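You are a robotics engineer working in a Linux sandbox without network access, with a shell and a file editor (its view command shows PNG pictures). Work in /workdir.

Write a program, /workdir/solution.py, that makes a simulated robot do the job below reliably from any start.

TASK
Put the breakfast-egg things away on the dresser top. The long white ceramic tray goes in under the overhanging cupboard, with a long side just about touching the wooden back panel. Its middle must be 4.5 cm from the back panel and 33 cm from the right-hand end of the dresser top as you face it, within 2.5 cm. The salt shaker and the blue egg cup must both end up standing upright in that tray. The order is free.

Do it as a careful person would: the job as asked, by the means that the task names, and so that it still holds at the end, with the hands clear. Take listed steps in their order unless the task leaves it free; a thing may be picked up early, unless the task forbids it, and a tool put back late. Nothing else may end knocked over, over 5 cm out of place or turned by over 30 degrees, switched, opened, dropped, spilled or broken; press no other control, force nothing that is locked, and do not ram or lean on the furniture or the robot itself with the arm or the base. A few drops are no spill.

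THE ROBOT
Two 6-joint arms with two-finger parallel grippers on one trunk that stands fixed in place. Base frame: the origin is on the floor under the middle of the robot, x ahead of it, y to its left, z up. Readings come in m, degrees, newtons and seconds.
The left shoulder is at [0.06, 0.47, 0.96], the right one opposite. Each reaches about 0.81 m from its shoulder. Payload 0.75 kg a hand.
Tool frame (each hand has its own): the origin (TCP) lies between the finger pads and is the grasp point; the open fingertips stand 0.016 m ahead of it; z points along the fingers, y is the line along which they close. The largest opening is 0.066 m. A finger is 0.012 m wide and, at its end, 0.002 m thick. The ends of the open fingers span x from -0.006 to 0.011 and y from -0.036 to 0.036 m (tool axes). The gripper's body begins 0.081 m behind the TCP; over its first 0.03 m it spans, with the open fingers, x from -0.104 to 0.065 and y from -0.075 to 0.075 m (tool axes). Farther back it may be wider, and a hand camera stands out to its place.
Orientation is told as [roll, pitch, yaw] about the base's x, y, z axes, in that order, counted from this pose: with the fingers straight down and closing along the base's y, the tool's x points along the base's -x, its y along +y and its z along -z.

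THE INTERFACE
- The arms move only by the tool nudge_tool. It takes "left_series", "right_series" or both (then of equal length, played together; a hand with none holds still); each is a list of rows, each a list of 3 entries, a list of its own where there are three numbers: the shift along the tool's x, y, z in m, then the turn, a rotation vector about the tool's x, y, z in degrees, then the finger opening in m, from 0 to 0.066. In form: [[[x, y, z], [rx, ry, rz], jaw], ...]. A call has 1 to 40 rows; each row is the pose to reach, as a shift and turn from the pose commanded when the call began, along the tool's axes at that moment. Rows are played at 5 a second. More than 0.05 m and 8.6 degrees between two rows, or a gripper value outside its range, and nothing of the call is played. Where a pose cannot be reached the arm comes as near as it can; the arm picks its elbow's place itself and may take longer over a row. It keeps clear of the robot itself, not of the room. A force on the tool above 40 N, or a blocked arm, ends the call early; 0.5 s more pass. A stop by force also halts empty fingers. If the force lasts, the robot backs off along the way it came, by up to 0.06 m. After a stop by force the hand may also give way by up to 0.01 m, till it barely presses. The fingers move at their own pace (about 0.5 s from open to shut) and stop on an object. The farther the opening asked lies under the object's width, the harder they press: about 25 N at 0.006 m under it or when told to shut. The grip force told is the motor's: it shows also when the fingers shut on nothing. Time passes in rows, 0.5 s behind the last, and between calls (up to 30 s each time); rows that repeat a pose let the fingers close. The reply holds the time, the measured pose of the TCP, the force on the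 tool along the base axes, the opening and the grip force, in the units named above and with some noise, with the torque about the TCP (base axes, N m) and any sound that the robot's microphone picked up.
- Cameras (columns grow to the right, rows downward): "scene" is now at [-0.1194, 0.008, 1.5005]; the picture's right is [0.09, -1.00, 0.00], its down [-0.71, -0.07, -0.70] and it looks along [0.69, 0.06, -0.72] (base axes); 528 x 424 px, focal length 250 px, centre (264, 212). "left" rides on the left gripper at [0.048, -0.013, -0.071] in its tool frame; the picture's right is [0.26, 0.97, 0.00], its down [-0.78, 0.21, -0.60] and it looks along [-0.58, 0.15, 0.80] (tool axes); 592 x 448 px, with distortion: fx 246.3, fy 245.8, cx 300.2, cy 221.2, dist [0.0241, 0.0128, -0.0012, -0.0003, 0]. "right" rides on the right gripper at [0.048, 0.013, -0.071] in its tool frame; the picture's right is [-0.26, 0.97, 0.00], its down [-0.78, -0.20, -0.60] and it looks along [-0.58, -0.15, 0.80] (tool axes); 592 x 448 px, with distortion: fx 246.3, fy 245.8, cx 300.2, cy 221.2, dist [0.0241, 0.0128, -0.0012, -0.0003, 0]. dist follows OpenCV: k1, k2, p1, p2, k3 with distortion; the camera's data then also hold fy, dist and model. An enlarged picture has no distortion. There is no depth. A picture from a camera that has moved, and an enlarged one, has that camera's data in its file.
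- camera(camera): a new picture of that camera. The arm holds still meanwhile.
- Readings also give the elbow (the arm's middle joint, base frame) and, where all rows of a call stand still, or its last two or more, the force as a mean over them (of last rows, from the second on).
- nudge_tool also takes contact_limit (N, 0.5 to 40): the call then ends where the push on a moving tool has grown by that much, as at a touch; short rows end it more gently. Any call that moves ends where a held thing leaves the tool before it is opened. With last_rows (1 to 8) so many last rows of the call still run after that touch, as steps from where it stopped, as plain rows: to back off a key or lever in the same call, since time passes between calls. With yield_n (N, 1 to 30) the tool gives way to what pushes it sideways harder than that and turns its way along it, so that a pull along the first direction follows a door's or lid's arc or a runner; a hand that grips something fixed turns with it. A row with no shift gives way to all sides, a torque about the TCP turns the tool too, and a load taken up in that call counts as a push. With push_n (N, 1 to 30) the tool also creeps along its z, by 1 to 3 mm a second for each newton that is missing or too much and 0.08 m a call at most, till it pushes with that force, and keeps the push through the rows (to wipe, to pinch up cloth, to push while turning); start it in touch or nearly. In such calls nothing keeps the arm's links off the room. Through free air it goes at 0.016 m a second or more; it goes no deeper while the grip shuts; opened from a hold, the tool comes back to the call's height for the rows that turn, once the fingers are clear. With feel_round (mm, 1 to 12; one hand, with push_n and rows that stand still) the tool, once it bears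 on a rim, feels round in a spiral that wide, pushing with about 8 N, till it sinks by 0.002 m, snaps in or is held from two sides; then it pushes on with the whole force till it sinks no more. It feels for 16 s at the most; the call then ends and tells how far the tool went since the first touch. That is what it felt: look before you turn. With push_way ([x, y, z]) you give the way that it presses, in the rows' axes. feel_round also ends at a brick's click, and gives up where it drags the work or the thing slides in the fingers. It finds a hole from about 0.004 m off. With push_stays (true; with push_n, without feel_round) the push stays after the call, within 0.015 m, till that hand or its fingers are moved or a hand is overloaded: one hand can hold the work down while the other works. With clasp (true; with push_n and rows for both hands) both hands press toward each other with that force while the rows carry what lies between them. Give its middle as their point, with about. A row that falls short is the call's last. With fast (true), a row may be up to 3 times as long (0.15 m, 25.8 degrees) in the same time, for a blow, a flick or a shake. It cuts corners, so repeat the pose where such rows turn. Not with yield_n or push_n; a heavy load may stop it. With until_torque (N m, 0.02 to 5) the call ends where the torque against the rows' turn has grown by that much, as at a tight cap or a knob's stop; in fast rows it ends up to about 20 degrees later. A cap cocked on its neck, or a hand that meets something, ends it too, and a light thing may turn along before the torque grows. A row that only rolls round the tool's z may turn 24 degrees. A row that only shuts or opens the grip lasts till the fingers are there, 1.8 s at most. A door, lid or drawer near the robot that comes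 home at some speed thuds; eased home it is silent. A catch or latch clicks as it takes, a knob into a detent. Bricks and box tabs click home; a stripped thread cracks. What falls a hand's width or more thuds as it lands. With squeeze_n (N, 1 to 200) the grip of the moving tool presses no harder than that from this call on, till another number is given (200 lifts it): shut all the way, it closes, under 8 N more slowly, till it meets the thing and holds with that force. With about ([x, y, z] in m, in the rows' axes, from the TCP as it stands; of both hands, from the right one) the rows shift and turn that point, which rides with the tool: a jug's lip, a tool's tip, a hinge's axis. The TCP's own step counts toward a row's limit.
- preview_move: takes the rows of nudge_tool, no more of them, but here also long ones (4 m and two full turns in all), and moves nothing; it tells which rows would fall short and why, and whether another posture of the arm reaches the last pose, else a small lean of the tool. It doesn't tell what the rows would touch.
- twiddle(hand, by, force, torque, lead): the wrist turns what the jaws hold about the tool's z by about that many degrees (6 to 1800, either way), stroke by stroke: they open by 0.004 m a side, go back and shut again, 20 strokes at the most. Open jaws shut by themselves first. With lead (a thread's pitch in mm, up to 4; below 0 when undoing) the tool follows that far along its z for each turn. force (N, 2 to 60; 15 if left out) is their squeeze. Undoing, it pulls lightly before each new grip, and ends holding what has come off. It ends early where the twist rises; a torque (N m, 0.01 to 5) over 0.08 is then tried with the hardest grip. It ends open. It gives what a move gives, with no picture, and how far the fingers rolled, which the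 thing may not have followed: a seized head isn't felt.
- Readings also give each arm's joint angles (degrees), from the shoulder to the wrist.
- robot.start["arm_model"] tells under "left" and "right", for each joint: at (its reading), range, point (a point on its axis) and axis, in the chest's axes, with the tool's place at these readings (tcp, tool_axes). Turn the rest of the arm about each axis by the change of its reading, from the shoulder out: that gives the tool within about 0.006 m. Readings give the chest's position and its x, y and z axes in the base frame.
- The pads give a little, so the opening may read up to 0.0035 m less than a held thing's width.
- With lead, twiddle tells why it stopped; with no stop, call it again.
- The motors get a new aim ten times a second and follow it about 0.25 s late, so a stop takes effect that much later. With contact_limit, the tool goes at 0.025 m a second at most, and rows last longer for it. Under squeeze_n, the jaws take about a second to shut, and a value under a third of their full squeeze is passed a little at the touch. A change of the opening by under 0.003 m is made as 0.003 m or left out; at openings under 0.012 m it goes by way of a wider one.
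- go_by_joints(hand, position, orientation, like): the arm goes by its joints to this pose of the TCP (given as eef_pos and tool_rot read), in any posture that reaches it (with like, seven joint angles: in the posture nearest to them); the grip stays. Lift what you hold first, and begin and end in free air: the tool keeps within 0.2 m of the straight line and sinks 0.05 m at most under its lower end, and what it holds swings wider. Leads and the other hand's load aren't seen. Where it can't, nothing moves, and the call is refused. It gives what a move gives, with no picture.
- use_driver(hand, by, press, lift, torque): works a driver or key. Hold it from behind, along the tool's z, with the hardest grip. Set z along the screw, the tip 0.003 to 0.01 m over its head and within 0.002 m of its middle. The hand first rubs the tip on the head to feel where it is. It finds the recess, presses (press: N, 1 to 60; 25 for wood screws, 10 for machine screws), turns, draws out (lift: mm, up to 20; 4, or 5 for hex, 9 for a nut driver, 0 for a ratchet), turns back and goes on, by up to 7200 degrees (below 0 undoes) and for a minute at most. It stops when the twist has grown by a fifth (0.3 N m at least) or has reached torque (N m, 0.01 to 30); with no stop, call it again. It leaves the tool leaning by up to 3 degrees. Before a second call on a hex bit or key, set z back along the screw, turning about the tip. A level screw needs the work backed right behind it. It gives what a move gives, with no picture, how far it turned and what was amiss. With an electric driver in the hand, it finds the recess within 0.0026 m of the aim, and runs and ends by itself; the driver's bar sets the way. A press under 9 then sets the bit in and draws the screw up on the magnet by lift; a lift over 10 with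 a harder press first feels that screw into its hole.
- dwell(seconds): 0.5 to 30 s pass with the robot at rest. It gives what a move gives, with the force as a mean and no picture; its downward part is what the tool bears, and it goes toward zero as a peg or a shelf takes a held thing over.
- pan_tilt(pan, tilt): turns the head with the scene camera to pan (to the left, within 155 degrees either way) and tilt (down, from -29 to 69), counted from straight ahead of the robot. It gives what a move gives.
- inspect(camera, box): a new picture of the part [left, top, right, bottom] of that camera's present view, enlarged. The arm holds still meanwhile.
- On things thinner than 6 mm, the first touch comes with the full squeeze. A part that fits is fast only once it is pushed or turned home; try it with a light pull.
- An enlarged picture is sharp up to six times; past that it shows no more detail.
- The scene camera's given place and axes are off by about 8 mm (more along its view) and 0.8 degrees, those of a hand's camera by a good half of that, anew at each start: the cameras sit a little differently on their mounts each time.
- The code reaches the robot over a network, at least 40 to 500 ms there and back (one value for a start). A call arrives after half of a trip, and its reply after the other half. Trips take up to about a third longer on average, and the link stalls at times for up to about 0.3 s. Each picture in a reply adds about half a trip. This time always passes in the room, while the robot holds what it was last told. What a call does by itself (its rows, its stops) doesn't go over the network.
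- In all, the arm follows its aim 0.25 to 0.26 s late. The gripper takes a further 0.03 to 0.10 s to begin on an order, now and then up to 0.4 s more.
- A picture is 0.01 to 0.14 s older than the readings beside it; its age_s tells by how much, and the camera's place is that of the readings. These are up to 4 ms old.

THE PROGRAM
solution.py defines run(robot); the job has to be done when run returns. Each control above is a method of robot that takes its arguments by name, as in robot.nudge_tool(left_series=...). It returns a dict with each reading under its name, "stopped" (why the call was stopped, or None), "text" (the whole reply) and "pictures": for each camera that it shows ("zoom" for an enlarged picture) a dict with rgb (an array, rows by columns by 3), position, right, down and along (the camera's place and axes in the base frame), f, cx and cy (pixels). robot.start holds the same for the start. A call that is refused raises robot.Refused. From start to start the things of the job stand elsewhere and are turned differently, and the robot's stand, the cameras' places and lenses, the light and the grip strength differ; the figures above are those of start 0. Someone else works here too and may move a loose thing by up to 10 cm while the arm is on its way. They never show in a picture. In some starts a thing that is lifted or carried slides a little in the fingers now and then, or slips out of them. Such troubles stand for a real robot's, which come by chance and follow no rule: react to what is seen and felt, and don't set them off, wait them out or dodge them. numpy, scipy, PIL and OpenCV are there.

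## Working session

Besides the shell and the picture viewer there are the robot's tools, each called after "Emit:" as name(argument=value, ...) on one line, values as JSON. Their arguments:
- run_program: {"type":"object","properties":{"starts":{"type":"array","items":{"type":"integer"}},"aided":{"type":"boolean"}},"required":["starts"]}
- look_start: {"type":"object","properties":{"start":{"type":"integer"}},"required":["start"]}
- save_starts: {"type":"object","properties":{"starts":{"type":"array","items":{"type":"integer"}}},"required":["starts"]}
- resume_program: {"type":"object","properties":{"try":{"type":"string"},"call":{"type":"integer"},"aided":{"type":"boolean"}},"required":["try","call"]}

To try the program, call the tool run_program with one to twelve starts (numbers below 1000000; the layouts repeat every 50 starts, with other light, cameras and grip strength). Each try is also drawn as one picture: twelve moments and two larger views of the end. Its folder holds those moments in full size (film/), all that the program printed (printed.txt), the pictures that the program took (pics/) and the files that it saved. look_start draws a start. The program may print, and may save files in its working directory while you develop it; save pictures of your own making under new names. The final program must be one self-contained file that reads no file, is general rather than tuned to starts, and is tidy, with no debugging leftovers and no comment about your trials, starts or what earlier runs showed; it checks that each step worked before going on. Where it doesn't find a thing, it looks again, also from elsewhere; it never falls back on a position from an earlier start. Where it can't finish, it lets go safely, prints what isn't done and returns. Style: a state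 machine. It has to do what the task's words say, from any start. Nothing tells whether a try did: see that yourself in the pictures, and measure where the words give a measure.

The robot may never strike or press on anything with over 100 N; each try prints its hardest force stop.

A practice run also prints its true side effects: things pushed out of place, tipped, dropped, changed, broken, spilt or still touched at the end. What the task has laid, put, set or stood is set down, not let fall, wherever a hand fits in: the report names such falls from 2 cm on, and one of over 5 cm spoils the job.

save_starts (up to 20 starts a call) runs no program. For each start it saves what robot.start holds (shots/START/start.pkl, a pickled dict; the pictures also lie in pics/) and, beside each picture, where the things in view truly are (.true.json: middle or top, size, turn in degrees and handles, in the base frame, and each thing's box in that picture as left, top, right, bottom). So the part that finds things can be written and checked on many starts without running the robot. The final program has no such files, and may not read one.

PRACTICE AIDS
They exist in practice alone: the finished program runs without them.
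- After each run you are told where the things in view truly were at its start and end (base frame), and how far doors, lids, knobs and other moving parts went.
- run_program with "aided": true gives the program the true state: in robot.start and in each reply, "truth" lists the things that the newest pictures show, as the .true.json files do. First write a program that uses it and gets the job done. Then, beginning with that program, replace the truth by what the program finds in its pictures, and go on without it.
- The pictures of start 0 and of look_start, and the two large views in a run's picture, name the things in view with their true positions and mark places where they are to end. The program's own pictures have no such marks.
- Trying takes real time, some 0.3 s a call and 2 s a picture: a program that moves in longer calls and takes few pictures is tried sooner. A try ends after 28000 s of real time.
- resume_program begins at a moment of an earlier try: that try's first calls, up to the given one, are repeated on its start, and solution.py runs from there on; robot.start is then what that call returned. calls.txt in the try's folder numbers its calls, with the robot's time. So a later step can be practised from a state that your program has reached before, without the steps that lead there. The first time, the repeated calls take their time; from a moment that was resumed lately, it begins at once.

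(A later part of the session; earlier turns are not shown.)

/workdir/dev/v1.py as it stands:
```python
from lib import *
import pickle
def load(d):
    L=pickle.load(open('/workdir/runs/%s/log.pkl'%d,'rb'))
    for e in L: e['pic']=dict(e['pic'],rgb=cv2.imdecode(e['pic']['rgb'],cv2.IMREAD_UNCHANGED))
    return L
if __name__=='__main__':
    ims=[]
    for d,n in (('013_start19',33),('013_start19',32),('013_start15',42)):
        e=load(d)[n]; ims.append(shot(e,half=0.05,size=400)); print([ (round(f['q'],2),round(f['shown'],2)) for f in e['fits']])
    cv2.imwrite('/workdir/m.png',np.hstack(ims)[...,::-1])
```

Emit:
run_program(starts=[74,79,84,85], aided=true)

```text
start 74: the program ran to its end; ended at 901 s after 639 calls; force stops 0; side effects: none; picture: runs/030_start74/film.png
truly, at the start (base frame, m): boiled potato dish middle [0.467, 0.166, 0.902], turned 0.0 degrees; dresser top top [0.536, 0.45, 0.89], turned -90.0 degrees; salt shaker middle [0.419, 0.019, 0.934], turned 142.0 degrees; egg cup middle [0.555, -0.035, 0.916], turned -32.0 degrees; right dresser drawer middle [0.476, 0.15, 0.774], slid to 0.0 (shut 0.0, open 0.272); wine glass middle [0.601, 0.183, 1.334], turned -103.0 degrees; wine glass middle [0.601, 0.292, 1.334], turned -104.0 degrees; wine glass middle [0.598, 0.082, 1.334], turned -77.0 degrees; wine glass middle [0.598, 0.39, 1.334], turned -95.0 degrees; wine glass middle [0.602, -0.018, 1.334], turned -81.0 degrees; tea caddy lid middle [0.697, 0.48, 0.995], turned to -0.0 degrees (shut 0.0, open 100.0)
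truly, at the end (base frame, m): boiled potato dish middle [0.393, 0.188, 0.902], turned 13.0 degrees; dresser top top [0.536, 0.45, 0.89], turned -90.0 degrees; salt shaker middle [0.408, 0.132, 0.939], turned 6.0 degrees; egg cup middle [0.399, 0.216, 0.921], turned 19.0 degrees; green coffee cup middle [0.591, 0.61, 1.292], turned -91.0 degrees; left dresser drawer middle [0.476, 0.75, 0.774], slid to 0.0 (shut 0.0, open 0.272); tea caddy lid middle [0.697, 0.48, 0.995], turned to -0.0 degrees (shut 0.0, open 100.0); wine glass middle [0.598, 0.39, 1.334], turned -95.0 degrees; pasta caddy lid middle [0.697, 0.63, 1.015], turned to -0.0 degrees (shut 0.0, open 100.0)
truly, parts that move: right dresser drawer slides from 0 (shut) to 272 (open) mm: 0 at the start, 0 to 0 on the way, 0 at the end; tea caddy lid turns from 0 (shut) to 100 (open) degrees: -0 at the start, -0 to -0 on the way, -0 at the end; left dresser drawer slides from 0 (shut) to 272 (open) mm: 0 at the start, 0 to 0 on the way, 0 at the end; pasta caddy lid turns from 0 (shut) to 100 (open) degrees: -0 at the start, -0 to -0 on the way, -0 at the end
CARRY: the salt shaker is not in the fingers
APPROACH: the hand does not see the salt shaker where it was
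APPROACH: the hand does not see the salt shaker where it was
APPROACH: the hand does not see the salt shaker where it was
APPROACH: the hand does not see the salt shaker where it was
APPROACH: the hand does not see the salt shaker where it was
The salt shaker has slid in the fingers.
The tray is no longer where it was.
The hand does not see the tray where it was.
CHOOSE: no safe move was found
CHOOSE: no safe move was found
CHOOSE: no safe move was found
The salt shaker did not come to rest as it should.
The salt shaker did not come to rest as it should.
The salt shaker did not come to rest as it should.
REROUTE: no place for the salt shaker was found
Not done: the tray is not in its place.

start 79: the program ran to its end; ended at 425 s after 330 calls; force stops 0; side effects: egg cup tipped; picture: runs/030_start79/film.png
truly, at the start (base frame, m): boiled potato dish middle [0.449, 0.172, 0.902], turned 0.0 degrees; dresser top top [0.536, 0.4, 0.89], turned -90.0 degrees; salt shaker middle [0.475, -0.08, 0.934], turned -25.0 degrees; egg cup middle [0.557, -0.151, 0.916], turned -121.0 degrees; wine glass middle [0.601, 0.242, 1.334], turned -104.0 degrees; wine glass middle [0.601, 0.132, 1.334], turned -103.0 degrees; wine glass middle [0.598, 0.34, 1.334], turned -95.0 degrees; wine glass middle [0.598, 0.032, 1.334], turned -77.0 degrees; wine glass middle [0.602, -0.068, 1.334], turned -81.0 degrees; right dresser drawer middle [0.476, 0.1, 0.774], slid to 0.0 (shut 0.0, open 0.272); tea caddy lid middle [0.647, 0.393, 0.995], turned to -0.0 degrees (shut 0.0, open 100.0)
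truly, at the end (base frame, m): boiled potato dish middle [0.449, 0.172, 0.902], turned 0.0 degrees; dresser top top [0.536, 0.4, 0.89], turned -90.0 degrees; salt shaker middle [0.451, 0.196, 0.939], turned 24.0 degrees; egg cup middle [0.431, -0.012, 0.911], turned -1.0 degrees; green coffee cup middle [0.592, 0.56, 1.292], turned -91.0 degrees; pasta caddy lid middle [0.647, 0.543, 1.015], turned to -0.0 degrees (shut 0.0, open 100.0); pasta caddy middle [0.65, 0.543, 0.95], turned -90.0 degrees; tea caddy lid middle [0.647, 0.393, 0.995], turned to -0.0 degrees (shut 0.0, open 100.0); left dresser drawer middle [0.476, 0.7, 0.774], slid to 0.0 (shut 0.0, open 0.272); sugar caddy lid middle [0.648, 0.693, 0.995], turned to -0.0 degrees (shut 0.0, open 100.0); tea caddy middle [0.65, 0.393, 0.94], turned -90.0 degrees
truly, parts that move: right dresser drawer slides from 0 (shut) to 272 (open) mm: 0 at the start, 0 to 0 on the way, 0 at the end; tea caddy lid turns from 0 (shut) to 100 (open) degrees: -0 at the start, -0 to -0 on the way, -0 at the end; pasta caddy lid turns from 0 (shut) to 100 (open) degrees: -0 at the start, -0 to -0 on the way, -0 at the end; left dresser drawer slides from 0 (shut) to 272 (open) mm: 0 at the start, 0 to 0 on the way, 0 at the end; sugar caddy lid turns from 0 (shut) to 100 (open) degrees: -0 at the start, -0 to -0 on the way, -0 at the end
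CARRY: the egg cup is not in the fingers
APPROACH: the hand does not see the egg cup where it was
The egg cup did not come to rest as it should.
The egg cup did not come to rest as it should.
The egg cup did not come to rest as it should.
The egg cup did not come to rest as it should.
The egg cup did not come to rest as it should.
The egg cup did not come to rest as it should.
The egg cup did not come to rest as it should.
The egg cup did not come to rest as it should.
The egg cup did not come to rest as it should.
The egg cup did not come to rest as it should.
The egg cup did not come to rest as it should.
The egg cup did not come to rest as it should.
The egg cup did not come to rest as it should.
The egg cup did not come to rest as it should.
The egg cup did not come to rest as it should.
The egg cup did not come to rest as it should.
The egg cup did not come to rest as it should.
The egg cup did not come to rest as it should.
The egg cup did not come to rest as it should.
The egg cup did not come to rest as it should.
The egg cup did not come to rest as it should.
REROUTE: too many changes of plan
Not done: the egg cup does not stand in the tray.
Not done: the tray is not in its place.

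start 84: the program ran to its end; ended at 320 s after 225 calls; force stops 0; side effects: none; picture: runs/030_start84/film.png
truly, at the start (base frame, m): boiled potato dish middle [0.401, 0.193, 0.902], turned 0.0 degrees; dresser top top [0.536, 0.4, 0.89], turned -90.0 degrees; salt shaker middle [0.457, -0.098, 0.934], turned -79.0 degrees; egg cup middle [0.534, -0.13, 0.916], turned 13.0 degrees; wine glass middle [0.601, 0.133, 1.334], turned -103.0 degrees; wine glass middle [0.601, 0.242, 1.334], turned -104.0 degrees; wine glass middle [0.598, 0.032, 1.334], turned -77.0 degrees; wine glass middle [0.598, 0.34, 1.334], turned -95.0 degrees; right dresser drawer middle [0.476, 0.1, 0.774], slid to 0.0 (shut 0.0, open 0.272); wine glass middle [0.602, -0.068, 1.334], turned -81.0 degrees; tea caddy lid middle [0.597, 0.43, 0.995], turned to -0.0 degrees (shut 0.0, open 100.0); tea caddy middle [0.6, 0.43, 0.94], turned -90.0 degrees
truly, at the end (base frame, m): boiled potato dish middle [0.722, 0.106, 0.902], turned 1.0 degrees; dresser top top [0.536, 0.4, 0.89], turned -90.0 degrees; salt shaker middle [0.725, 0.13, 0.939], turned -45.0 degrees; egg cup middle [0.724, 0.049, 0.921], turned 25.0 degrees; pasta caddy lid middle [0.597, 0.58, 1.015], turned to -0.0 degrees (shut 0.0, open 100.0); tea caddy lid middle [0.597, 0.43, 0.995], turned to -0.0 degrees (shut 0.0, open 100.0); pasta caddy middle [0.6, 0.58, 0.95], turned -90.0 degrees; tea caddy middle [0.6, 0.43, 0.94], turned -90.0 degrees; green coffee cup middle [0.591, 0.56, 1.292], turned -91.0 degrees; sugar caddy lid middle [0.597, 0.73, 0.995], turned to -0.0 degrees (shut 0.0, open 100.0); left dresser drawer middle [0.476, 0.7, 0.774], slid to 0.0 (shut 0.0, open 0.272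); sugar caddy middle [0.6, 0.73, 0.94], turned -90.0 degrees
truly, parts that move: right dresser drawer slides from 0 (shut) to 272 (open) mm: 0 at the start, 0 to 0 on the way, 0 at the end; tea caddy lid turns from 0 (shut) to 100 (open) degrees: -0 at the start, -0 to -0 on the way, -0 at the end; pasta caddy lid turns from 0 (shut) to 100 (open) degrees: -0 at the start, -0 to -0 on the way, -0 at the end; sugar caddy lid turns from 0 (shut) to 100 (open) degrees: -0 at the start, -0 to -0 on the way, -0 at the end; left dresser drawer slides from 0 (shut) to 272 (open) mm: 0 at the start, 0 to 0 on the way, 0 at the end
CARRY: the egg cup is not in the fingers
The tray is in its place, with the salt shaker and the egg cup standing in it.

start 85: the program ran to its end; ended at 438 s after 262 calls; force stops 0; side effects: none; picture: runs/030_start85/film.png
truly, at the start (base frame, m): boiled potato dish middle [0.588, 0.054, 0.902], turned 0.0 degrees; dresser top top [0.536, 0.4, 0.89], turned -90.0 degrees; salt shaker middle [0.453, 0.078, 0.934], turned -179.0 degrees; egg cup middle [0.433, -0.119, 0.916], turned 40.0 degrees; right dresser drawer middle [0.476, 0.1, 0.774], slid to 0.0 (shut 0.0, open 0.272); wine glass middle [0.602, -0.068, 1.334], turned -81.0 degrees; wine glass middle [0.598, 0.032, 1.334], turned -77.0 degrees; wine glass middle [0.601, 0.132, 1.334], turned -103.0 degrees; wine glass middle [0.601, 0.242, 1.334], turned -104.0 degrees
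truly, at the end (base frame, m): boiled potato dish middle [0.723, 0.106, 0.902], turned 1.0 degrees; dresser top top [0.536, 0.4, 0.89], turned -90.0 degrees; salt shaker middle [0.723, 0.05, 0.939], turned 149.0 degrees; egg cup middle [0.722, 0.132, 0.921], turned 40.0 degrees; green coffee cup middle [0.592, 0.56, 1.292], turned -91.0 degrees; left dresser drawer middle [0.476, 0.7, 0.774], slid to 0.0 (shut 0.0, open 0.272); pasta caddy lid middle [0.69, 0.58, 1.015], turned to -0.0 degrees (shut 0.0, open 100.0); tea caddy lid middle [0.69, 0.43, 0.995], turned to -0.0 degrees (shut 0.0, open 100.0)
truly, parts that move: right dresser drawer slides from 0 (shut) to 272 (open) mm: 0 at the start, 0 to 0 on the way, 0 at the end; left dresser drawer slides from 0 (shut) to 272 (open) mm: 0 at the start, 0 to 0 on the way, 0 at the end; pasta caddy lid turns from 0 (shut) to 100 (open) degrees: -0 at the start, -0 to -0 on the way, -0 at the end; tea caddy lid turns from 0 (shut) to 100 (open) degrees: -0 at the start, -0 to -0 on the way, -0 at the end
CARRY: the salt shaker is not in the fingers
SLIDE: the salt shaker is no longer where it was
The egg cup has slid in the fingers.
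The tray is in its place, with the salt shaker and the egg cup standing in it.
```

```bash
cd /workdir; grep -v "  #.*\(locate\|moved_things\)" runs/030_start79/dev.txt | sed -n '/TOPPLED/,$p' | head -90 | cut -c1-150
```

```text
 104.0 TOPPLED egg cup
 104.0 RECOVER
 107.1   move r [491.0 -13.1 1015.0] err [-1.2 -1.5 3.8] rot0.2 bend5 F [1.3, 0.3, -8.6]
 112.3   move r [260.0 -420.0 1080.0] err [1.1 -1.4 0.5] rot0.3 bend107 F [9.6, 3.0, 6.3]
 112.3 SURVEY
 112.3   = tray [-316.8 394.7 12.5] tilt0 yaw0.1 err [-0.8 0.2 0.5] trueyaw 0.0
 112.3   = salt shaker [-315.4 417.5 49.0] tilt0 yaw0.4 err [-1.4 -1.0 0.0] trueyaw 24.0
 112.3   = egg cup [-275.0 218.3 35.6] tilt87 yaw2.0 err [-15.0 0.8 13.6] trueyaw -89.0
 112.3 CHOOSE
 112.3   PLAN egg cup/r p37 az2>90 n5 [420.0 -40.9 913.0] c1.4 cpu8
 112.3 APPROACH
 138.0   move r [392.0 -4.0 1015.0] err [-0.6 0.8 1.1] rot0.1 bend63 F [2.4, 3.9, 6.6]
 138.0   #57 align cup q0.70 s1.00 chi14.3 [-0.2 -0.6 3.7] rot0.9
 142.7   move r [461.2 -2.1 963.3] err [-0.8 3.3 3.0] rot0.4 bend56 F [-11.5, -18.9, 0.0]
 142.7   #59 align cup q0.73 s1.00 chi21.0 REJECTED
 142.7 SETBACK the hand does not see the egg cup where it was
 142.7 RECOVER
 147.1   move r [396.1 -0.3 1015.0] err [-1.2 -2.7 -2.0] rot0.6 bend62 F [6.9, 14.8, -2.8]
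 151.8   move r [260.0 -420.0 1080.0] err [0.6 -0.3 -1.0] rot0.4 bend107 F [2.8, 2.7, -5.9]
 151.8 SURVEY
 151.8   = tray [-316.7 394.7 12.5] tilt0 yaw0.1 err [-0.7 0.2 0.5] trueyaw 0.0
 151.8   = salt shaker [-315.8 417.6 49.0] tilt0 yaw0.4 err [-1.8 -0.9 0.0] trueyaw 24.0
 151.8   = egg cup [-274.7 218.3 35.3] tilt86 yaw2.0 err [-14.7 0.8 13.3] trueyaw -89.0
 151.8 CHOOSE
 151.8   PLAN egg cup/r p49 az20>110 n4 [420.0 -40.9 913.0] c1.7 cpu8
 151.8 APPROACH
 176.9   move r [436.1 -27.6 1015.0] err [0.4 0.5 3.6] rot0.6 bend64 F [1.8, 3.6, 6.0]
 176.9   #77 align cup q0.68 s1.00 chi2.9 [-8.4 6.1 12.5] rot3.8
 179.6   move r [436.1 -27.6 1015.0] err [-1.2 -0.1 -0.2] rot0.1 bend64 F [-11.3, -15.7, -4.0]
 179.6   #79 align cup q0.76 s1.00 chi0.5 [-1.4 1.0 0.6] rot0.5
 182.9   move r [471.7 -14.4 971.5] err [-0.1 1.2 -1.8] rot0.2 bend58 F [-12.9, -17.5, -1.2]
 182.9   #80 align cup q0.71 s1.00 chi0.9 [-1.6 2.2 0.8] rot1.0
 186.5   move r [505.6 -1.8 930.0] err [-0.3 -1.0 -0.3] rot0.2 bend52 F [-16.5, -18.3, -0.6]
 186.5   #82 align cup q0.61 s0.91 chi1.5 [-1.7 0.1 1.8] rot0.1
 186.5 GRIP
 190.2   #84 in_hand q0.55 gap42.6 tcp in item [-7.0 -1.7 37.1] swing 1.1
 190.2 CARRY
 192.3   move r [495.9 -9.0 958.9] err [-0.9 -0.0 -1.8] rot0.3 bend54 F [16.6, 20.4, -1.9]
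 192.3   #85 in_hand q0.61 gap42.6 same
 201.0   move r [421.7 -3.8 959.0] err [1.0 -1.0 -0.5] rot0.7 bend45 F [-19.1, -14.1, -1.7]
 201.0   #87 in_hand q0.58 gap42.6 same
 203.2   move r [421.7 -3.8 959.0] err [1.3 -0.7 -1.0] rot0.6 bend44 F [-14.2, -9.7, -1.8]
 203.2 SET_DOWN
 205.8   move r [421.7 -3.8 914.0] err [2.5 3.6 18.1] rot1.8 bend48 F [13.9, 6.4, 18.2]
 205.8   #89 in_hand q0.46 gap42.6 same
 208.5   move r [421.7 -3.8 959.0] err [1.0 -0.3 -1.0] rot0.6 bend45 F [1.9, -0.1, -9.3]
 208.5 REROUTE
 208.5   PLAN egg cup/r p53 az110>110 n3 [420.0 -40.9 913.0] c0.5 cpu0
 208.5 CARRY
 210.2   move r [421.7 -3.8 958.2] err [0.1 0.9 1.6] rot0.2 bend44 F [17.8, 15.3, -0.9]
 210.2   #91 in_hand q0.60 gap42.6 same
 212.2   move r [421.7 -3.8 958.2] err [-0.7 -0.5 0.3] rot0.2 bend45 F [8.7, 8.1, -4.3]
 212.2 SET_DOWN
 214.9   move r [421.7 -3.8 914.0] err [2.7 2.8 18.5] rot1.6 bend48 F [8.4, 4.4, 16.6]
 214.9   #93 in_hand q0.46 gap42.6 same
 217.4   move r [421.7 -3.8 959.0] err [-0.0 -0.9 -1.5] rot0.1 bend45 F [3.9, 2.8, -7.6]
 217.4 REROUTE
 217.4   PLAN egg cup/r p52 az110>110 n3 [420.0 -40.9 913.0] c0.5 cpu0
 217.4 CARRY
 219.1   move r [421.7 -3.8 957.6] err [-0.6 -0.9 -0.3] rot0.3 bend45 F [-10.5, -9.3, -0.4]
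 219.1   #95 in_hand q0.59 gap42.6 same
 221.3   move r [421.7 -3.8 957.6] err [0.8 0.7 0.9] rot0.2 bend44 F [-21.3, -17.5, -4.2]
 221.3 SET_DOWN
 223.9   move r [421.7 -3.8 914.0] err [2.4 4.3 18.4] rot2.0 bend48 F [14.1, 7.6, 17.6]
 223.9   #97 in_hand q0.46 gap42.6 same
 226.4   move r [421.7 -3.8 959.0] err [0.5 0.6 0.6] rot0.1 bend45 F [-3.5, -2.4, -8.8]
 226.4 REROUTE
 226.4   PLAN egg cup/r p52 az110>110 n3 [420.0 -40.9 913.0] c0.5 cpu0
 226.4 CARRY
 228.1   move r [421.7 -3.8 959.6] err [0.1 0.2 0.5] rot0.1 bend45 F [24.2, 19.4, 0.5]
 228.1   #99 in_hand q0.61 gap42.6 same
 230.1   move r [421.7 -3.8 959.6] err [-0.1 0.1 -0.0] rot0.2 bend45 F [24.1, 19.4, -0.1]
 230.1 SET_DOWN
 232.8   move r [421.7 -3.8 914.0] err [1.7 3.6 18.4] rot1.7 bend48 F [8.6, 4.0, 15.7]
 232.8   #101 in_hand q0.48 gap42.6 same
 235.2   move r [421.7 -3.8 959.0] err [0.5 0.5 -1.8] rot0.2 bend45 F [-1.9, -1.7, -10.3]
 235.2 REROUTE
 235.2   PLAN egg cup/r p53 az110>110 n3 [420.0 -40.9 913.0] c0.5 cpu0
 235.2 CARRY
 236.9   move r [421.7 -3.8 957.3] err [-0.6 0.3 2.1] rot0.4 bend45 F [25.1, 20.9, 1.4]
 236.9   #103 in_hand q0.60 gap42.6 same
 239.1   move r [421.7 -3.8 957.3] err [-0.6 0.3 -1.4] rot0.4 bend45 F [-21.2, -17.6, -3.8]
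 239.1 SET_DOWN
 241.8   move r [421.7 -3.8 914.0] err [3.3 2.9 18.2] rot1.9 bend49 F [10.8, 5.4, 15.7]
 241.8   #105 in_hand q0.45 gap42.6 same
 244.3   move r [421.7 -3.8 959.0] err [0.1 -0.2 -0.8] rot0.2 bend45 F [-3.3, -2.9, -9.2]
 244.3 REROUTE
 244.3   PLAN egg cup/r p52 az110>110 n3 [420.0 -40.9 913.0] c0.5 cpu0
 244.3 CARRY
 246.0   move r [421.7 -3.8 958.1] err [-0.0 0.0 1.3] rot0.2 bend45 F [11.5, 8.2, -4.7]
```

```bash
cd /workdir; grep -v "  #.*\(locate\|moved_things\)" runs/030_start74/dev.txt | sed -n '/TOPPLED/,$p' | grep -v "  move\|_spot\|calibrate\|dresser\|RECOVER\|SURVEY\|CHOOSE$\|APPROACH$" | cut -c1-120 | head -150
```

```text
  53.1 TOPPLED salt shaker
  60.8   = tray [-305.9 333.9 12.5] tilt0 yaw-2.0 err [-0.9 0.4 0.5] trueyaw -2.0
  60.8   = salt shaker [-335.6 260.5 40.6] tilt37 yaw-169.9 err [-34.6 1.0 5.6] trueyaw 101.0
  60.8   = egg cup [-211.5 137.9 26.0] tilt0 yaw-0.5 err [-1.5 0.4 0.0] trueyaw -32.0
  60.8   PLAN egg cup/l p42 az-45>-5 n5 [452.3 195.0 895.0] c3.0 cpu9
  89.2   #36 align cup q0.72 s1.00 chi2.3 [1.1 0.8 -0.7] rot0.6
  93.4   #38 align cup q0.67 s1.00 chi0.4 [-0.0 0.2 -1.2] rot0.0
  97.0   #40 align cup q0.59 s1.00 chi0.6 [-0.7 0.0 -0.6] rot0.2
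  97.0 GRIP
 100.7   #42 in_hand q0.64 gap38.5 tcp in item [-0.7 -0.3 37.2] swing 1.4
 100.7 CARRY
 103.0   #43 in_hand q0.66 gap38.5 same
 106.2   #45 in_hand q0.63 gap38.5 same
 109.3   #47 in_hand q0.63 gap38.5 same
 112.6   #49 in_hand q0.66 gap38.5 same
 115.9   #51 in_hand q0.61 gap38.5 same
 115.9   #51 align tray q0.70 s0.33 chi2.4 [-3.0 -1.0 0.2] rot0.5
 118.1 SET_DOWN
 120.6   #53 in_hand q0.47 gap38.5 same
 120.6 RELEASE
 130.0   = tray [-306.0 333.9 12.5] tilt0 yaw-2.2 err [-1.0 0.4 0.5] trueyaw -2.0
 130.0   = salt shaker [-334.2 261.8 40.9] tilt39 yaw-167.2 err [-33.2 2.3 5.9] trueyaw 101.0
 130.0   = egg cup [-302.1 360.7 31.0] tilt0 yaw-0.5 err [-0.1 1.2 0.0] trueyaw 7.0
 130.0   PLAN tray/l p52 az-92>-89 n2 [437.2 199.9 890.0] c1.5 cpu2
 151.9   #71 align tray q0.82 s0.68 chi1.2 [0.5 -0.3 1.1] rot1.4
 155.7   #73 align tray q0.81 s0.60 chi0.3 [-0.6 -0.1 -0.3] rot0.3
 159.2   #75 align tray q0.73 s0.50 chi0.2 [-0.4 0.2 -0.2] rot0.2
 159.2 GRIP
 163.0 SLIDE
 165.1   #77 slide_to tray q0.73 s0.71 at [437.1 197.7 889.9] d [0.1 -1.6 -0.1] tilt0 yaw-1.1
 165.1 RELEASE
 177.1   = tray [-321.2 362.7 12.5] tilt0 yaw-1.1 err [-1.2 0.2 0.5] trueyaw -1.0
 177.1   = salt shaker [-344.7 290.2 40.0] tilt41 yaw-167.1 err [-30.7 1.7 5.0] trueyaw 103.0
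 177.1   = egg cup [-318.0 390.1 31.0] tilt0 yaw-0.5 err [-1.0 0.6 0.0] trueyaw 9.0
 177.1   PLAN tray/l p52 az-91>-89 n2 [402.2 199.6 890.0] c1.6 cpu2
 198.0   #96 align tray q0.81 s0.68 chi0.8 [0.1 0.9 0.8] rot0.5
 201.9   #98 align tray q0.80 s0.61 chi0.1 [-0.4 -0.4 -0.3] rot0.2
 205.3   #100 align tray q0.71 s0.50 chi0.3 [-0.2 -0.1 -0.3] rot0.2
 205.3 GRIP
 209.1 SLIDE
 211.2   #102 slide_to tray q0.72 s0.72 at [401.0 199.8 889.9] d [0.2 -0.9 -0.1] tilt0 yaw-0.2
 211.2 RELEASE
 222.4   = tray [-356.9 365.3 12.5] tilt0 yaw-0.7 err [-0.9 0.8 0.5] trueyaw 0.0
 222.4   = salt shaker [-371.3 290.6 42.2] tilt55 yaw-173.2 err [-21.3 0.1 7.2] trueyaw 104.0
 222.4   = egg cup [-352.9 392.6 31.0] tilt0 yaw-0.5 err [0.1 1.1 0.0] trueyaw 9.0
 222.4   PLAN salt shaker/l p70 az7>-89 n5 [400.2 143.9 895.0] c2.0 cpu1
 244.4   #121 align shaker q0.22 s1.00 chi18.3 REJECTED
 244.4 SETBACK the hand does not see the salt shaker where it was
 258.1   = tray [-357.0 365.2 12.5] tilt0 yaw-0.3 err [-1.0 0.7 0.5] trueyaw 0.0
 258.1   = salt shaker [-370.3 290.8 42.1] tilt54 yaw-173.0 err [-20.3 0.3 7.1] trueyaw 104.0
 258.1   = egg cup [-352.9 392.5 31.0] tilt0 yaw-0.5 err [0.1 1.0 0.0] trueyaw 9.0
 258.1   PLAN salt shaker/l p71 az8>-89 n5 [400.5 143.8 895.0] c2.0 cpu1
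 275.8   #139 align shaker q0.55 s1.00 chi9.7 [-30.2 -0.3 5.6] rot2.6
 275.8 CONFIRM
 282.4   = tray [-356.9 365.5 12.5] tilt0 yaw-0.2 err [-0.9 1.0 0.5] trueyaw 0.0
 282.4   = salt shaker [-370.6 290.7 42.4] tilt54 yaw-173.1 err [-20.6 0.2 7.4] trueyaw 104.0
 282.4   = egg cup [-352.8 392.6 31.0] tilt0 yaw-0.5 err [0.2 1.1 0.0] trueyaw 9.0
 282.4   PLAN salt shaker/l p71 az7>-89 n5 [400.6 144.1 895.0] c2.0 cpu1
 301.3   #159 align shaker q0.56 s1.00 chi10.3 [-6.2 -0.9 3.0] rot2.4
 304.2   #161 align shaker q0.53 s1.00 chi7.7 [-0.7 3.2 3.8] rot3.0
 306.6   #163 align shaker q0.53 s1.00 chi1.1 [-0.6 0.3 1.1] rot0.4
 312.9   #164 align shaker q0.25 s1.00 chi22.8 REJECTED
 312.9 SETBACK the hand does not see the salt shaker where it was
 322.3 START
 328.9   = tray [-355.8 362.9 12.5] tilt0 yaw0.0 err [-0.8 -0.6 0.5] trueyaw 0.0
 328.9   = salt shaker [-373.9 289.8 35.4] tilt41 yaw-163.5 err [-25.9 0.3 0.4] trueyaw 104.0
 328.9   = egg cup [-351.9 389.7 31.0] tilt0 yaw-0.3 err [0.1 -0.8 0.0] trueyaw 10.0
 328.9   PLAN salt shaker/l p79 az-36>16 n4 [400.9 143.9 895.0] c2.9 cpu10
 357.0   #180 align shaker q0.28 s0.41 chi6.3 [-41.9 -11.8 -2.4] rot4.6
 357.0 CONFIRM
 368.1   = tray [-355.9 362.8 12.5] tilt0 yaw0.0 err [-0.9 -0.7 0.5] trueyaw 0.0
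 368.1   = salt shaker [-369.5 287.6 42.4] tilt55 yaw-171.2 err [-21.5 -1.9 7.4] trueyaw 104.0
 368.1   = egg cup [-352.0 389.6 31.0] tilt0 yaw-0.3 err [0.0 -0.9 0.0] trueyaw 10.0
 368.1   PLAN salt shaker/l p75 az-35>16 n5 [400.8 143.8 895.0] c2.1 cpu1
 390.3   #199 align shaker q0.07 s1.00 chi7.8 REJECTED
 390.3 SETBACK the hand does not see the salt shaker where it was
 403.0   = tray [-355.6 362.7 12.5] tilt0 yaw0.2 err [-0.6 -0.8 0.5] trueyaw 0.0
 403.0   = salt shaker [-369.3 287.6 42.2] tilt55 yaw-171.2 err [-21.3 -1.9 7.2] trueyaw 104.0
 403.0   = egg cup [-352.3 389.7 31.0] tilt0 yaw-0.3 err [-0.3 -0.8 0.0] trueyaw 10.0
 403.0   PLAN salt shaker/l p80 az9>1 n5 [401.3 143.7 895.0] c2.2 cpu1
 427.4   #217 align shaker q0.17 s0.54 chi0.9 REJECTED
 427.4 SETBACK the hand does not see the salt shaker where it was
 441.2   = tray [-355.6 363.0 12.5] tilt0 yaw0.2 err [-0.6 -0.5 0.5] trueyaw 0.0
 441.2   = salt shaker [-369.4 287.6 42.4] tilt55 yaw-171.0 err [-21.4 -1.9 7.4] trueyaw 104.0
 441.2   = egg cup [-351.9 389.6 31.0] tilt0 yaw-0.3 err [0.1 -0.9 0.0] trueyaw 10.0
 441.2   PLAN salt shaker/l p90 az-171>1 n5 [401.3 144.0 895.0] c2.2 cpu1
 464.0   #234 align shaker q0.33 s0.17 chi12.9 [-48.5 -51.2 2.6] rot7.2
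 464.0 CONFIRM
 476.4   = tray [-355.8 363.1 12.5] tilt0 yaw0.4 err [-0.8 -0.4 0.5] trueyaw 0.0
 476.4   = salt shaker [-369.5 287.6 42.5] tilt55 yaw-171.2 err [-21.5 -1.9 7.5] trueyaw 104.0
 476.4   = egg cup [-351.9 389.7 31.0] tilt0 yaw-0.3 err [0.1 -0.8 0.0] trueyaw 10.0
 476.4   PLAN salt shaker/l p90 az-171>1 n5 [401.2 144.0 895.0] c2.2 cpu1
 498.6   #253 align shaker q0.22 s1.00 chi40.6 REJECTED
 498.6 SETBACK the hand does not see the salt shaker where it was
 512.6 START
 519.3   = tray [-355.6 363.4 12.5] tilt0 yaw-0.1 err [-0.6 -0.1 0.5] trueyaw 0.0
 519.3   = salt shaker [-353.2 290.6 36.2] tilt39 yaw-167.1 err [-5.2 1.1 1.2] trueyaw 104.0
 519.3   = egg cup [-351.9 390.5 31.0] tilt0 yaw-0.5 err [0.1 -0.0 0.0] trueyaw 10.0
 519.3   PLAN salt shaker/l p80 az-48>-74 n4 [401.4 140.4 895.0] c3.9 cpu10
 544.1   #270 align shaker q0.53 s1.00 chi10.9 [-8.5 -3.1 -3.8] rot6.6
 547.2   #272 align shaker q0.50 s1.00 chi14.1 [-0.7 -2.6 1.8] rot2.7
 549.8   #273 align shaker q0.50 s1.00 chi16.3 [-3.5 4.6 1.2] rot3.3
 552.1   #275 align shaker q0.53 s1.00 chi15.5 [-1.4 -0.6 4.2] rot1.0
 553.9   #276 align shaker q0.46 s1.00 chi2.7 [1.7 2.1 1.7] rot0.8
 557.7   #277 align shaker q0.32 s1.00 chi11.8 [0.8 4.4 5.4] rot3.2
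 561.0   #279 align shaker q0.21 s0.86 chi1.0 [0.7 -1.5 1.1] rot0.7
 561.0 GRIP
 564.9   #280 in_hand q0.32 gap38.9 tcp in item [6.9 -0.6 61.2] swing -12.2
 564.9 CARRY
 569.7   #281 in_hand q0.52 gap37.7 tcp in item [7.0 -1.4 80.7] swing -1.4
 569.7 REROUTE
 569.7   PLAN salt shaker/l p55 az-152>-74 n4 [401.4 140.4 895.0] c1.7 cpu0
 569.7 CARRY
 572.2   #282 in_hand q0.58 gap37.7 same
 572.2 REROUTE
 572.2   PLAN salt shaker/l p54 az-152>-75 n4 [392.6 141.9 895.0] c1.2 cpu0
 572.2 CARRY
 577.9   #292 in_hand q0.51 gap37.7 same
 585.8   #294 in_hand q0.53 gap37.7 tcp in item [7.4 -1.6 81.4] swing 3.2
 585.8   #294 align tray q0.39 s0.25 chi6.0 REJECTED
 585.8 REROUTE
 585.8   PLAN salt shaker/l p54 az-75>-60 n3 [392.5 141.9 895.0] c0.4 cpu0
 585.8 CARRY
 589.9   #297 in_hand q0.43 gap37.7 tcp in item [7.3 -2.0 80.8] swing 3.4
 592.0 SET_DOWN
 601.9   #299 in_hand q0.45 gap37.7 same
 601.9 RELEASE
 614.2   = tray [-376.1 364.8 12.5] tilt0 yaw12.3 err [-0.1 0.3 0.5] trueyaw 13.0
 614.2   = salt shaker [-353.0 286.8 35.9] tilt50 yaw166.6 err [9.0 -12.7 1.9] trueyaw 173.0
 614.2   = egg cup [-370.7 392.7 31.0] tilt0 yaw-0.5 err [-0.7 0.2 0.0] trueyaw 19.0
 614.2 SETBACK no safe move was found
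 614.2   = tray [-376.0 364.8 12.5] tilt0 yaw12.5 err [-0.0 0.3 0.5] trueyaw 13.0
 614.2   = salt shaker [-359.5 291.7 35.0] tilt44 yaw176.5 err [2.5 -7.8 1.0] trueyaw 173.0
 614.2   = egg cup [-371.0 392.8 31.0] tilt0 yaw-0.5 err [-1.0 0.3 0.0] trueyaw 19.0
 614.2 SETBACK no safe move was found
 614.2   = tray [-375.9 365.0 12.5] tilt0 yaw12.9 err [0.1 0.5 0.5] trueyaw 13.0
 614.2   = salt shaker [-359.6 292.2 35.0] tilt44 yaw175.9 err [2.4 -7.3 1.0] trueyaw 173.0
 614.2   = egg cup [-371.0 392.8 31.0] tilt0 yaw-0.5 err [-1.0 0.3 0.0] trueyaw 19.0
 614.2 SETBACK no safe move was found
 614.2 START
 712.7   = tray [-375.7 364.0 12.5] tilt0 yaw12.4 err [0.3 -0.5 0.5] trueyaw 13.0
 712.7   = salt shaker [-369.6 294.3 42.5] tilt63 yaw-88.1 err [-7.6 -5.2 8.5] trueyaw 173.0
 712.7   = egg cup [-370.5 391.3 31.0] tilt0 yaw-0.8 err [-0.5 -1.2 0.0] trueyaw 19.0
 712.7   PLAN salt shaker/l p88 az-87>15 n5 [390.7 143.8 895.0] c2.0 cpu0
 728.6   #371 align shaker q0.31 s1.00 chi2.4 [-16.8 -2.6 6.8] rot1.4
 732.2   #373 align shaker q0.30 s1.00 chi0.2 [-0.9 0.3 0.6] rot0.2
 735.3   #374 align shaker q0.30 s1.00 chi0.5 [-0.7 1.2 0.7] rot0.4
 739.5   #376 align shaker q0.35 s1.00 chi2.0 [-1.2 1.9 1.8] rot0.9
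 742.4   #378 align shaker q0.33 s1.00 chi0.5 [-0.4 0.4 0.4] rot0.1
 742.4 GRIP
```

```bash
cd /workdir; sed -n '/TOPPLED/,$p' runs/030_start79/dev.txt | grep "locate" | head -24 | cut -c1-150; echo; sed -n '/TOPPLED/,$p' runs/030_start74/dev.txt | grep "locate shaker" | head -16 | cut -c1-150
```

```text
 112.3   #40 locate tray q0.84 s0.92 at [451.8 175.4 890.0] d [-0.0 0.0 -0.0] tilt0 yaw-0.3
 112.3   #41 locate shaker q0.49 s1.00 at [454.0 198.2 894.8] d [0.5 -0.4 -0.2] tilt1 yaw0.1
 112.3   #42 locate cup q0.04 s1.00 at [558.4 -148.7 890.1] d [1.7 -0.8 0.1] tilt0 yaw-0.0
 112.3   #44 locate cup q0.51 s1.00 at [500.5 -2.7 890.0] d [-0.6 -0.6 -0.0] tilt3 yaw-0.0
 112.3   #45 locate cup q0.22 s1.00 at [450.1 -2.6 889.7] d [-1.2 -1.8 -0.1] tilt3 yaw-0.0
 112.3   #46 locate cup q0.18 s0.91 at [459.0 160.5 894.8] d [1.0 -0.5 -0.1] tilt2 yaw-0.0
 112.3   #47 locate cup q0.68 s1.00 at [479.9 -2.2 911.0] d [0.2 -0.1 0.0] tilt86 yaw50.3
 112.3   #48 locate cup q0.44 s1.00 at [531.2 -1.3 918.9] d [0.2 2.4 0.3] tilt98 yaw-31.8
 112.3   #49 locate cup q0.24 s0.64 at [437.4 204.6 935.3] d [-1.0 -11.7 17.7] tilt95 yaw-59.1
 112.3   #51 locate cup q0.50 s1.00 at [500.3 -3.2 890.3] d [-0.0 -0.1 -0.1] tilt3 yaw0.0
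 112.3   #52 locate cup q0.22 s1.00 at [453.9 0.2 889.9] d [-0.1 1.1 -0.2] tilt1 yaw-0.0
 112.3   #53 locate cup q0.15 s1.00 at [541.6 -1.8 890.2] d [-0.8 1.2 0.1] tilt2 yaw-0.0
 112.3   #54 locate cup q0.68 s1.00 at [479.9 -2.3 910.6] d [0.2 0.3 -0.4] tilt86 yaw55.9
 112.3   #55 locate cup q0.69 s1.00 at [466.5 -1.9 924.2] d [-0.0 0.1 -0.2] tilt87 yaw-64.5
 112.3   #56 locate cup q0.43 s1.00 at [531.7 0.1 918.9] d [0.5 3.3 0.7] tilt98 yaw55.8
 151.8   #60 locate tray q0.84 s0.93 at [451.8 175.4 890.0] d [0.0 0.0 -0.0] tilt0 yaw-0.3
 151.8   #61 locate shaker q0.47 s1.00 at [453.6 198.3 895.1] d [0.3 0.0 0.1] tilt1 yaw0.0
 151.8   #62 locate cup q0.67 s1.00 at [466.9 -1.9 923.7] d [0.4 -0.0 -0.5] tilt86 yaw11.2
 151.8   #64 locate cup q0.51 s1.00 at [500.4 -2.4 890.0] d [-0.3 -0.3 0.1] tilt2 yaw-0.0
 151.8   #65 locate cup q0.21 s1.00 at [449.2 -1.1 889.7] d [-1.8 0.4 -0.2] tilt3 yaw0.0
 151.8   #66 locate cup q0.18 s0.96 at [459.5 158.8 894.9] d [1.4 -2.1 0.0] tilt2 yaw-0.0
 151.8   #67 locate cup q0.70 s1.00 at [480.1 -2.1 911.0] d [0.7 0.3 -0.2] tilt87 yaw58.3
 151.8   #68 locate cup q0.45 s1.00 at [531.0 -0.1 918.9] d [0.4 4.0 0.7] tilt98 yaw-41.0
 151.8   #69 locate cup q0.23 s0.60 at [438.9 205.1 935.1] d [0.7 -10.8 17.1] tilt95 yaw-54.8

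  60.8   #20 locate shaker q0.01 s1.00 at [416.6 22.9 890.1] d [5.4 -3.6 0.1] tilt0 yaw0.0
  60.8   #22 locate shaker q0.15 s1.00 at [420.3 87.9 890.1] d [0.7 0.1 0.1] tilt2 yaw0.0
  60.8   #23 locate shaker q0.15 s0.57 at [509.3 -23.5 890.0] d [-0.4 1.3 0.0] tilt1 yaw-0.0
  60.8   #24 locate shaker q0.27 s0.25 at [540.4 -25.9 890.0] d [1.1 1.1 -0.2] tilt1 yaw-0.0
  60.8   #25 locate shaker q0.49 s1.00 at [451.6 99.8 895.7] d [-6.4 3.7 -3.1] tilt38 yaw-162.3
  60.8   #26 locate shaker q0.47 s1.00 at [409.0 100.1 918.9] d [-2.8 0.8 4.6] tilt77 yaw-0.0
  60.8   #27 locate shaker q0.37 s1.00 at [431.2 96.2 927.1] d [-0.4 1.8 1.4] tilt104 yaw-146.1
  60.8   #29 locate shaker q0.31 s0.26 at [539.6 -26.3 890.4] d [-0.2 0.2 0.3] tilt1 yaw-0.0
  60.8   #30 locate shaker q0.07 s0.57 at [582.2 -32.2 890.0] d [-9.7 2.1 -0.2] tilt0 yaw0.0
  60.8   #31 locate shaker q0.15 s1.00 at [422.0 92.6 894.9] d [-0.0 0.9 -0.0] tilt3 yaw0.0
  60.8   #32 locate shaker q0.48 s1.00 at [409.3 99.8 918.1] d [-0.7 -0.5 0.9] tilt77 yaw16.5
  60.8   #33 locate shaker q0.52 s1.00 at [448.6 100.2 895.4] d [-4.0 0.0 -0.9] tilt37 yaw-177.9
  60.8   #34 locate shaker q0.39 s1.00 at [436.9 97.1 921.2] d [0.3 0.2 -0.3] tilt96 yaw114.8
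 130.0   #55 locate shaker q0.48 s1.00 at [450.7 103.0 896.5] d [2.2 2.8 1.1] tilt39 yaw-167.2
 130.0   #57 locate shaker q0.16 s1.00 at [426.2 92.8 890.3] d [6.5 5.2 0.2] tilt2 yaw-0.0
 130.0   #58 locate shaker q0.17 s1.00 at [448.7 96.2 895.5] d [3.4 3.7 0.3] tilt4 yaw0.0
```

```bash
cd /workdir; grep -l TOPPLED runs/*/dev.txt | tr '\n' ' '; grep -c "tilt[3-9][0-9] yaw\|tilt10" runs/*_start22/dev.txt; du -sh runs; cat > dev/rest_data.py <<'P'
from v1 import *
import glob,os
out=[]
for d in sorted(glob.glob('/workdir/runs/02[4-9]_*')+glob.glob('/workdir/runs/03*')):
    if not os.path.exists(d+'/log.pkl') or 'TOPPLED' not in open(d+'/dev.txt').read(): continue
    L=pickle.load(open(d+'/log.pkl','rb')); blocks=[]; prev=None
    for n,e in enumerate(L):
        loc=[f for f in e['fits'] if 'locate' in f['by'] and 'scan_top' not in f['by']]
        if e['tag']!='survey': prev=None; continue
        for f in loc:
            if f['shape']=='tray_shape' and (prev!='tray_shape'): blocks.append([])
            prev=f['shape']
            if blocks: blocks[-1].append(dict(f,n=n,truth=e['truth']))
    for b in blocks:
        tr=[f for f in b if f['shape']=='tray_shape']; tr=max(tr,key=lambda f:f['q']); T=b[-1]['truth']
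        if 'boiled potato dish' not in T: continue
        off=tr['pose'][0]+[0,0,0.012]-np.array(T['boiled potato dish']['centre']); off[2]=0
        for sh,nm,z in (('shaker_shape','salt shaker',0.9325),('cup_shape','egg cup',None)):
            fs=[f for f in b if f['shape']==sh]
            if not fs or nm not in T: continue
            c=np.array(T[nm]['centre'])
            up=min(abs(c[2]-h) for h in ((0.934,0.939) if sh=='shaker_shape' else (0.916,0.921)))<0.0006
            if not up: out.append(dict(run=d[-12:],n=fs[0]['n'],thing=nm,tray=tr['pose'],true=c+off,fits=[{k:f[k] for k in('pose','q','shown','cam','n')} for f in fs]))
pickle.dump(out,open('rest.pkl','wb')); print(len(out),len({o['run'] for o in out}))
P
cd dev; python rest_data.py
```

```text
runs/018_start13/dev.txt runs/018_start16/dev.txt runs/018_start50/dev.txt runs/019_start13/dev.txt runs/019_start14/dev.txt runs/019_start17/dev.txt runs/019_start51/dev.txt runs/019_start52/dev.txt runs/019_start56/dev.txt runs/028_start73/dev.txt runs/028_start74/dev.txt runs/028_start76/dev.txt runs/028_start80/dev.txt runs/028_start81/dev.txt runs/028_start83/dev.txt runs/028_start87/dev.txt runs/029_start73/dev.txt runs/029_start74/dev.txt runs/029_start77/dev.txt runs/029_start78/dev.txt runs/030_start74/dev.txt runs/030_start79/dev.txt runs/030_start84/dev.txt runs/030_start85/dev.txt 36
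8.3G	runs
82 13
```

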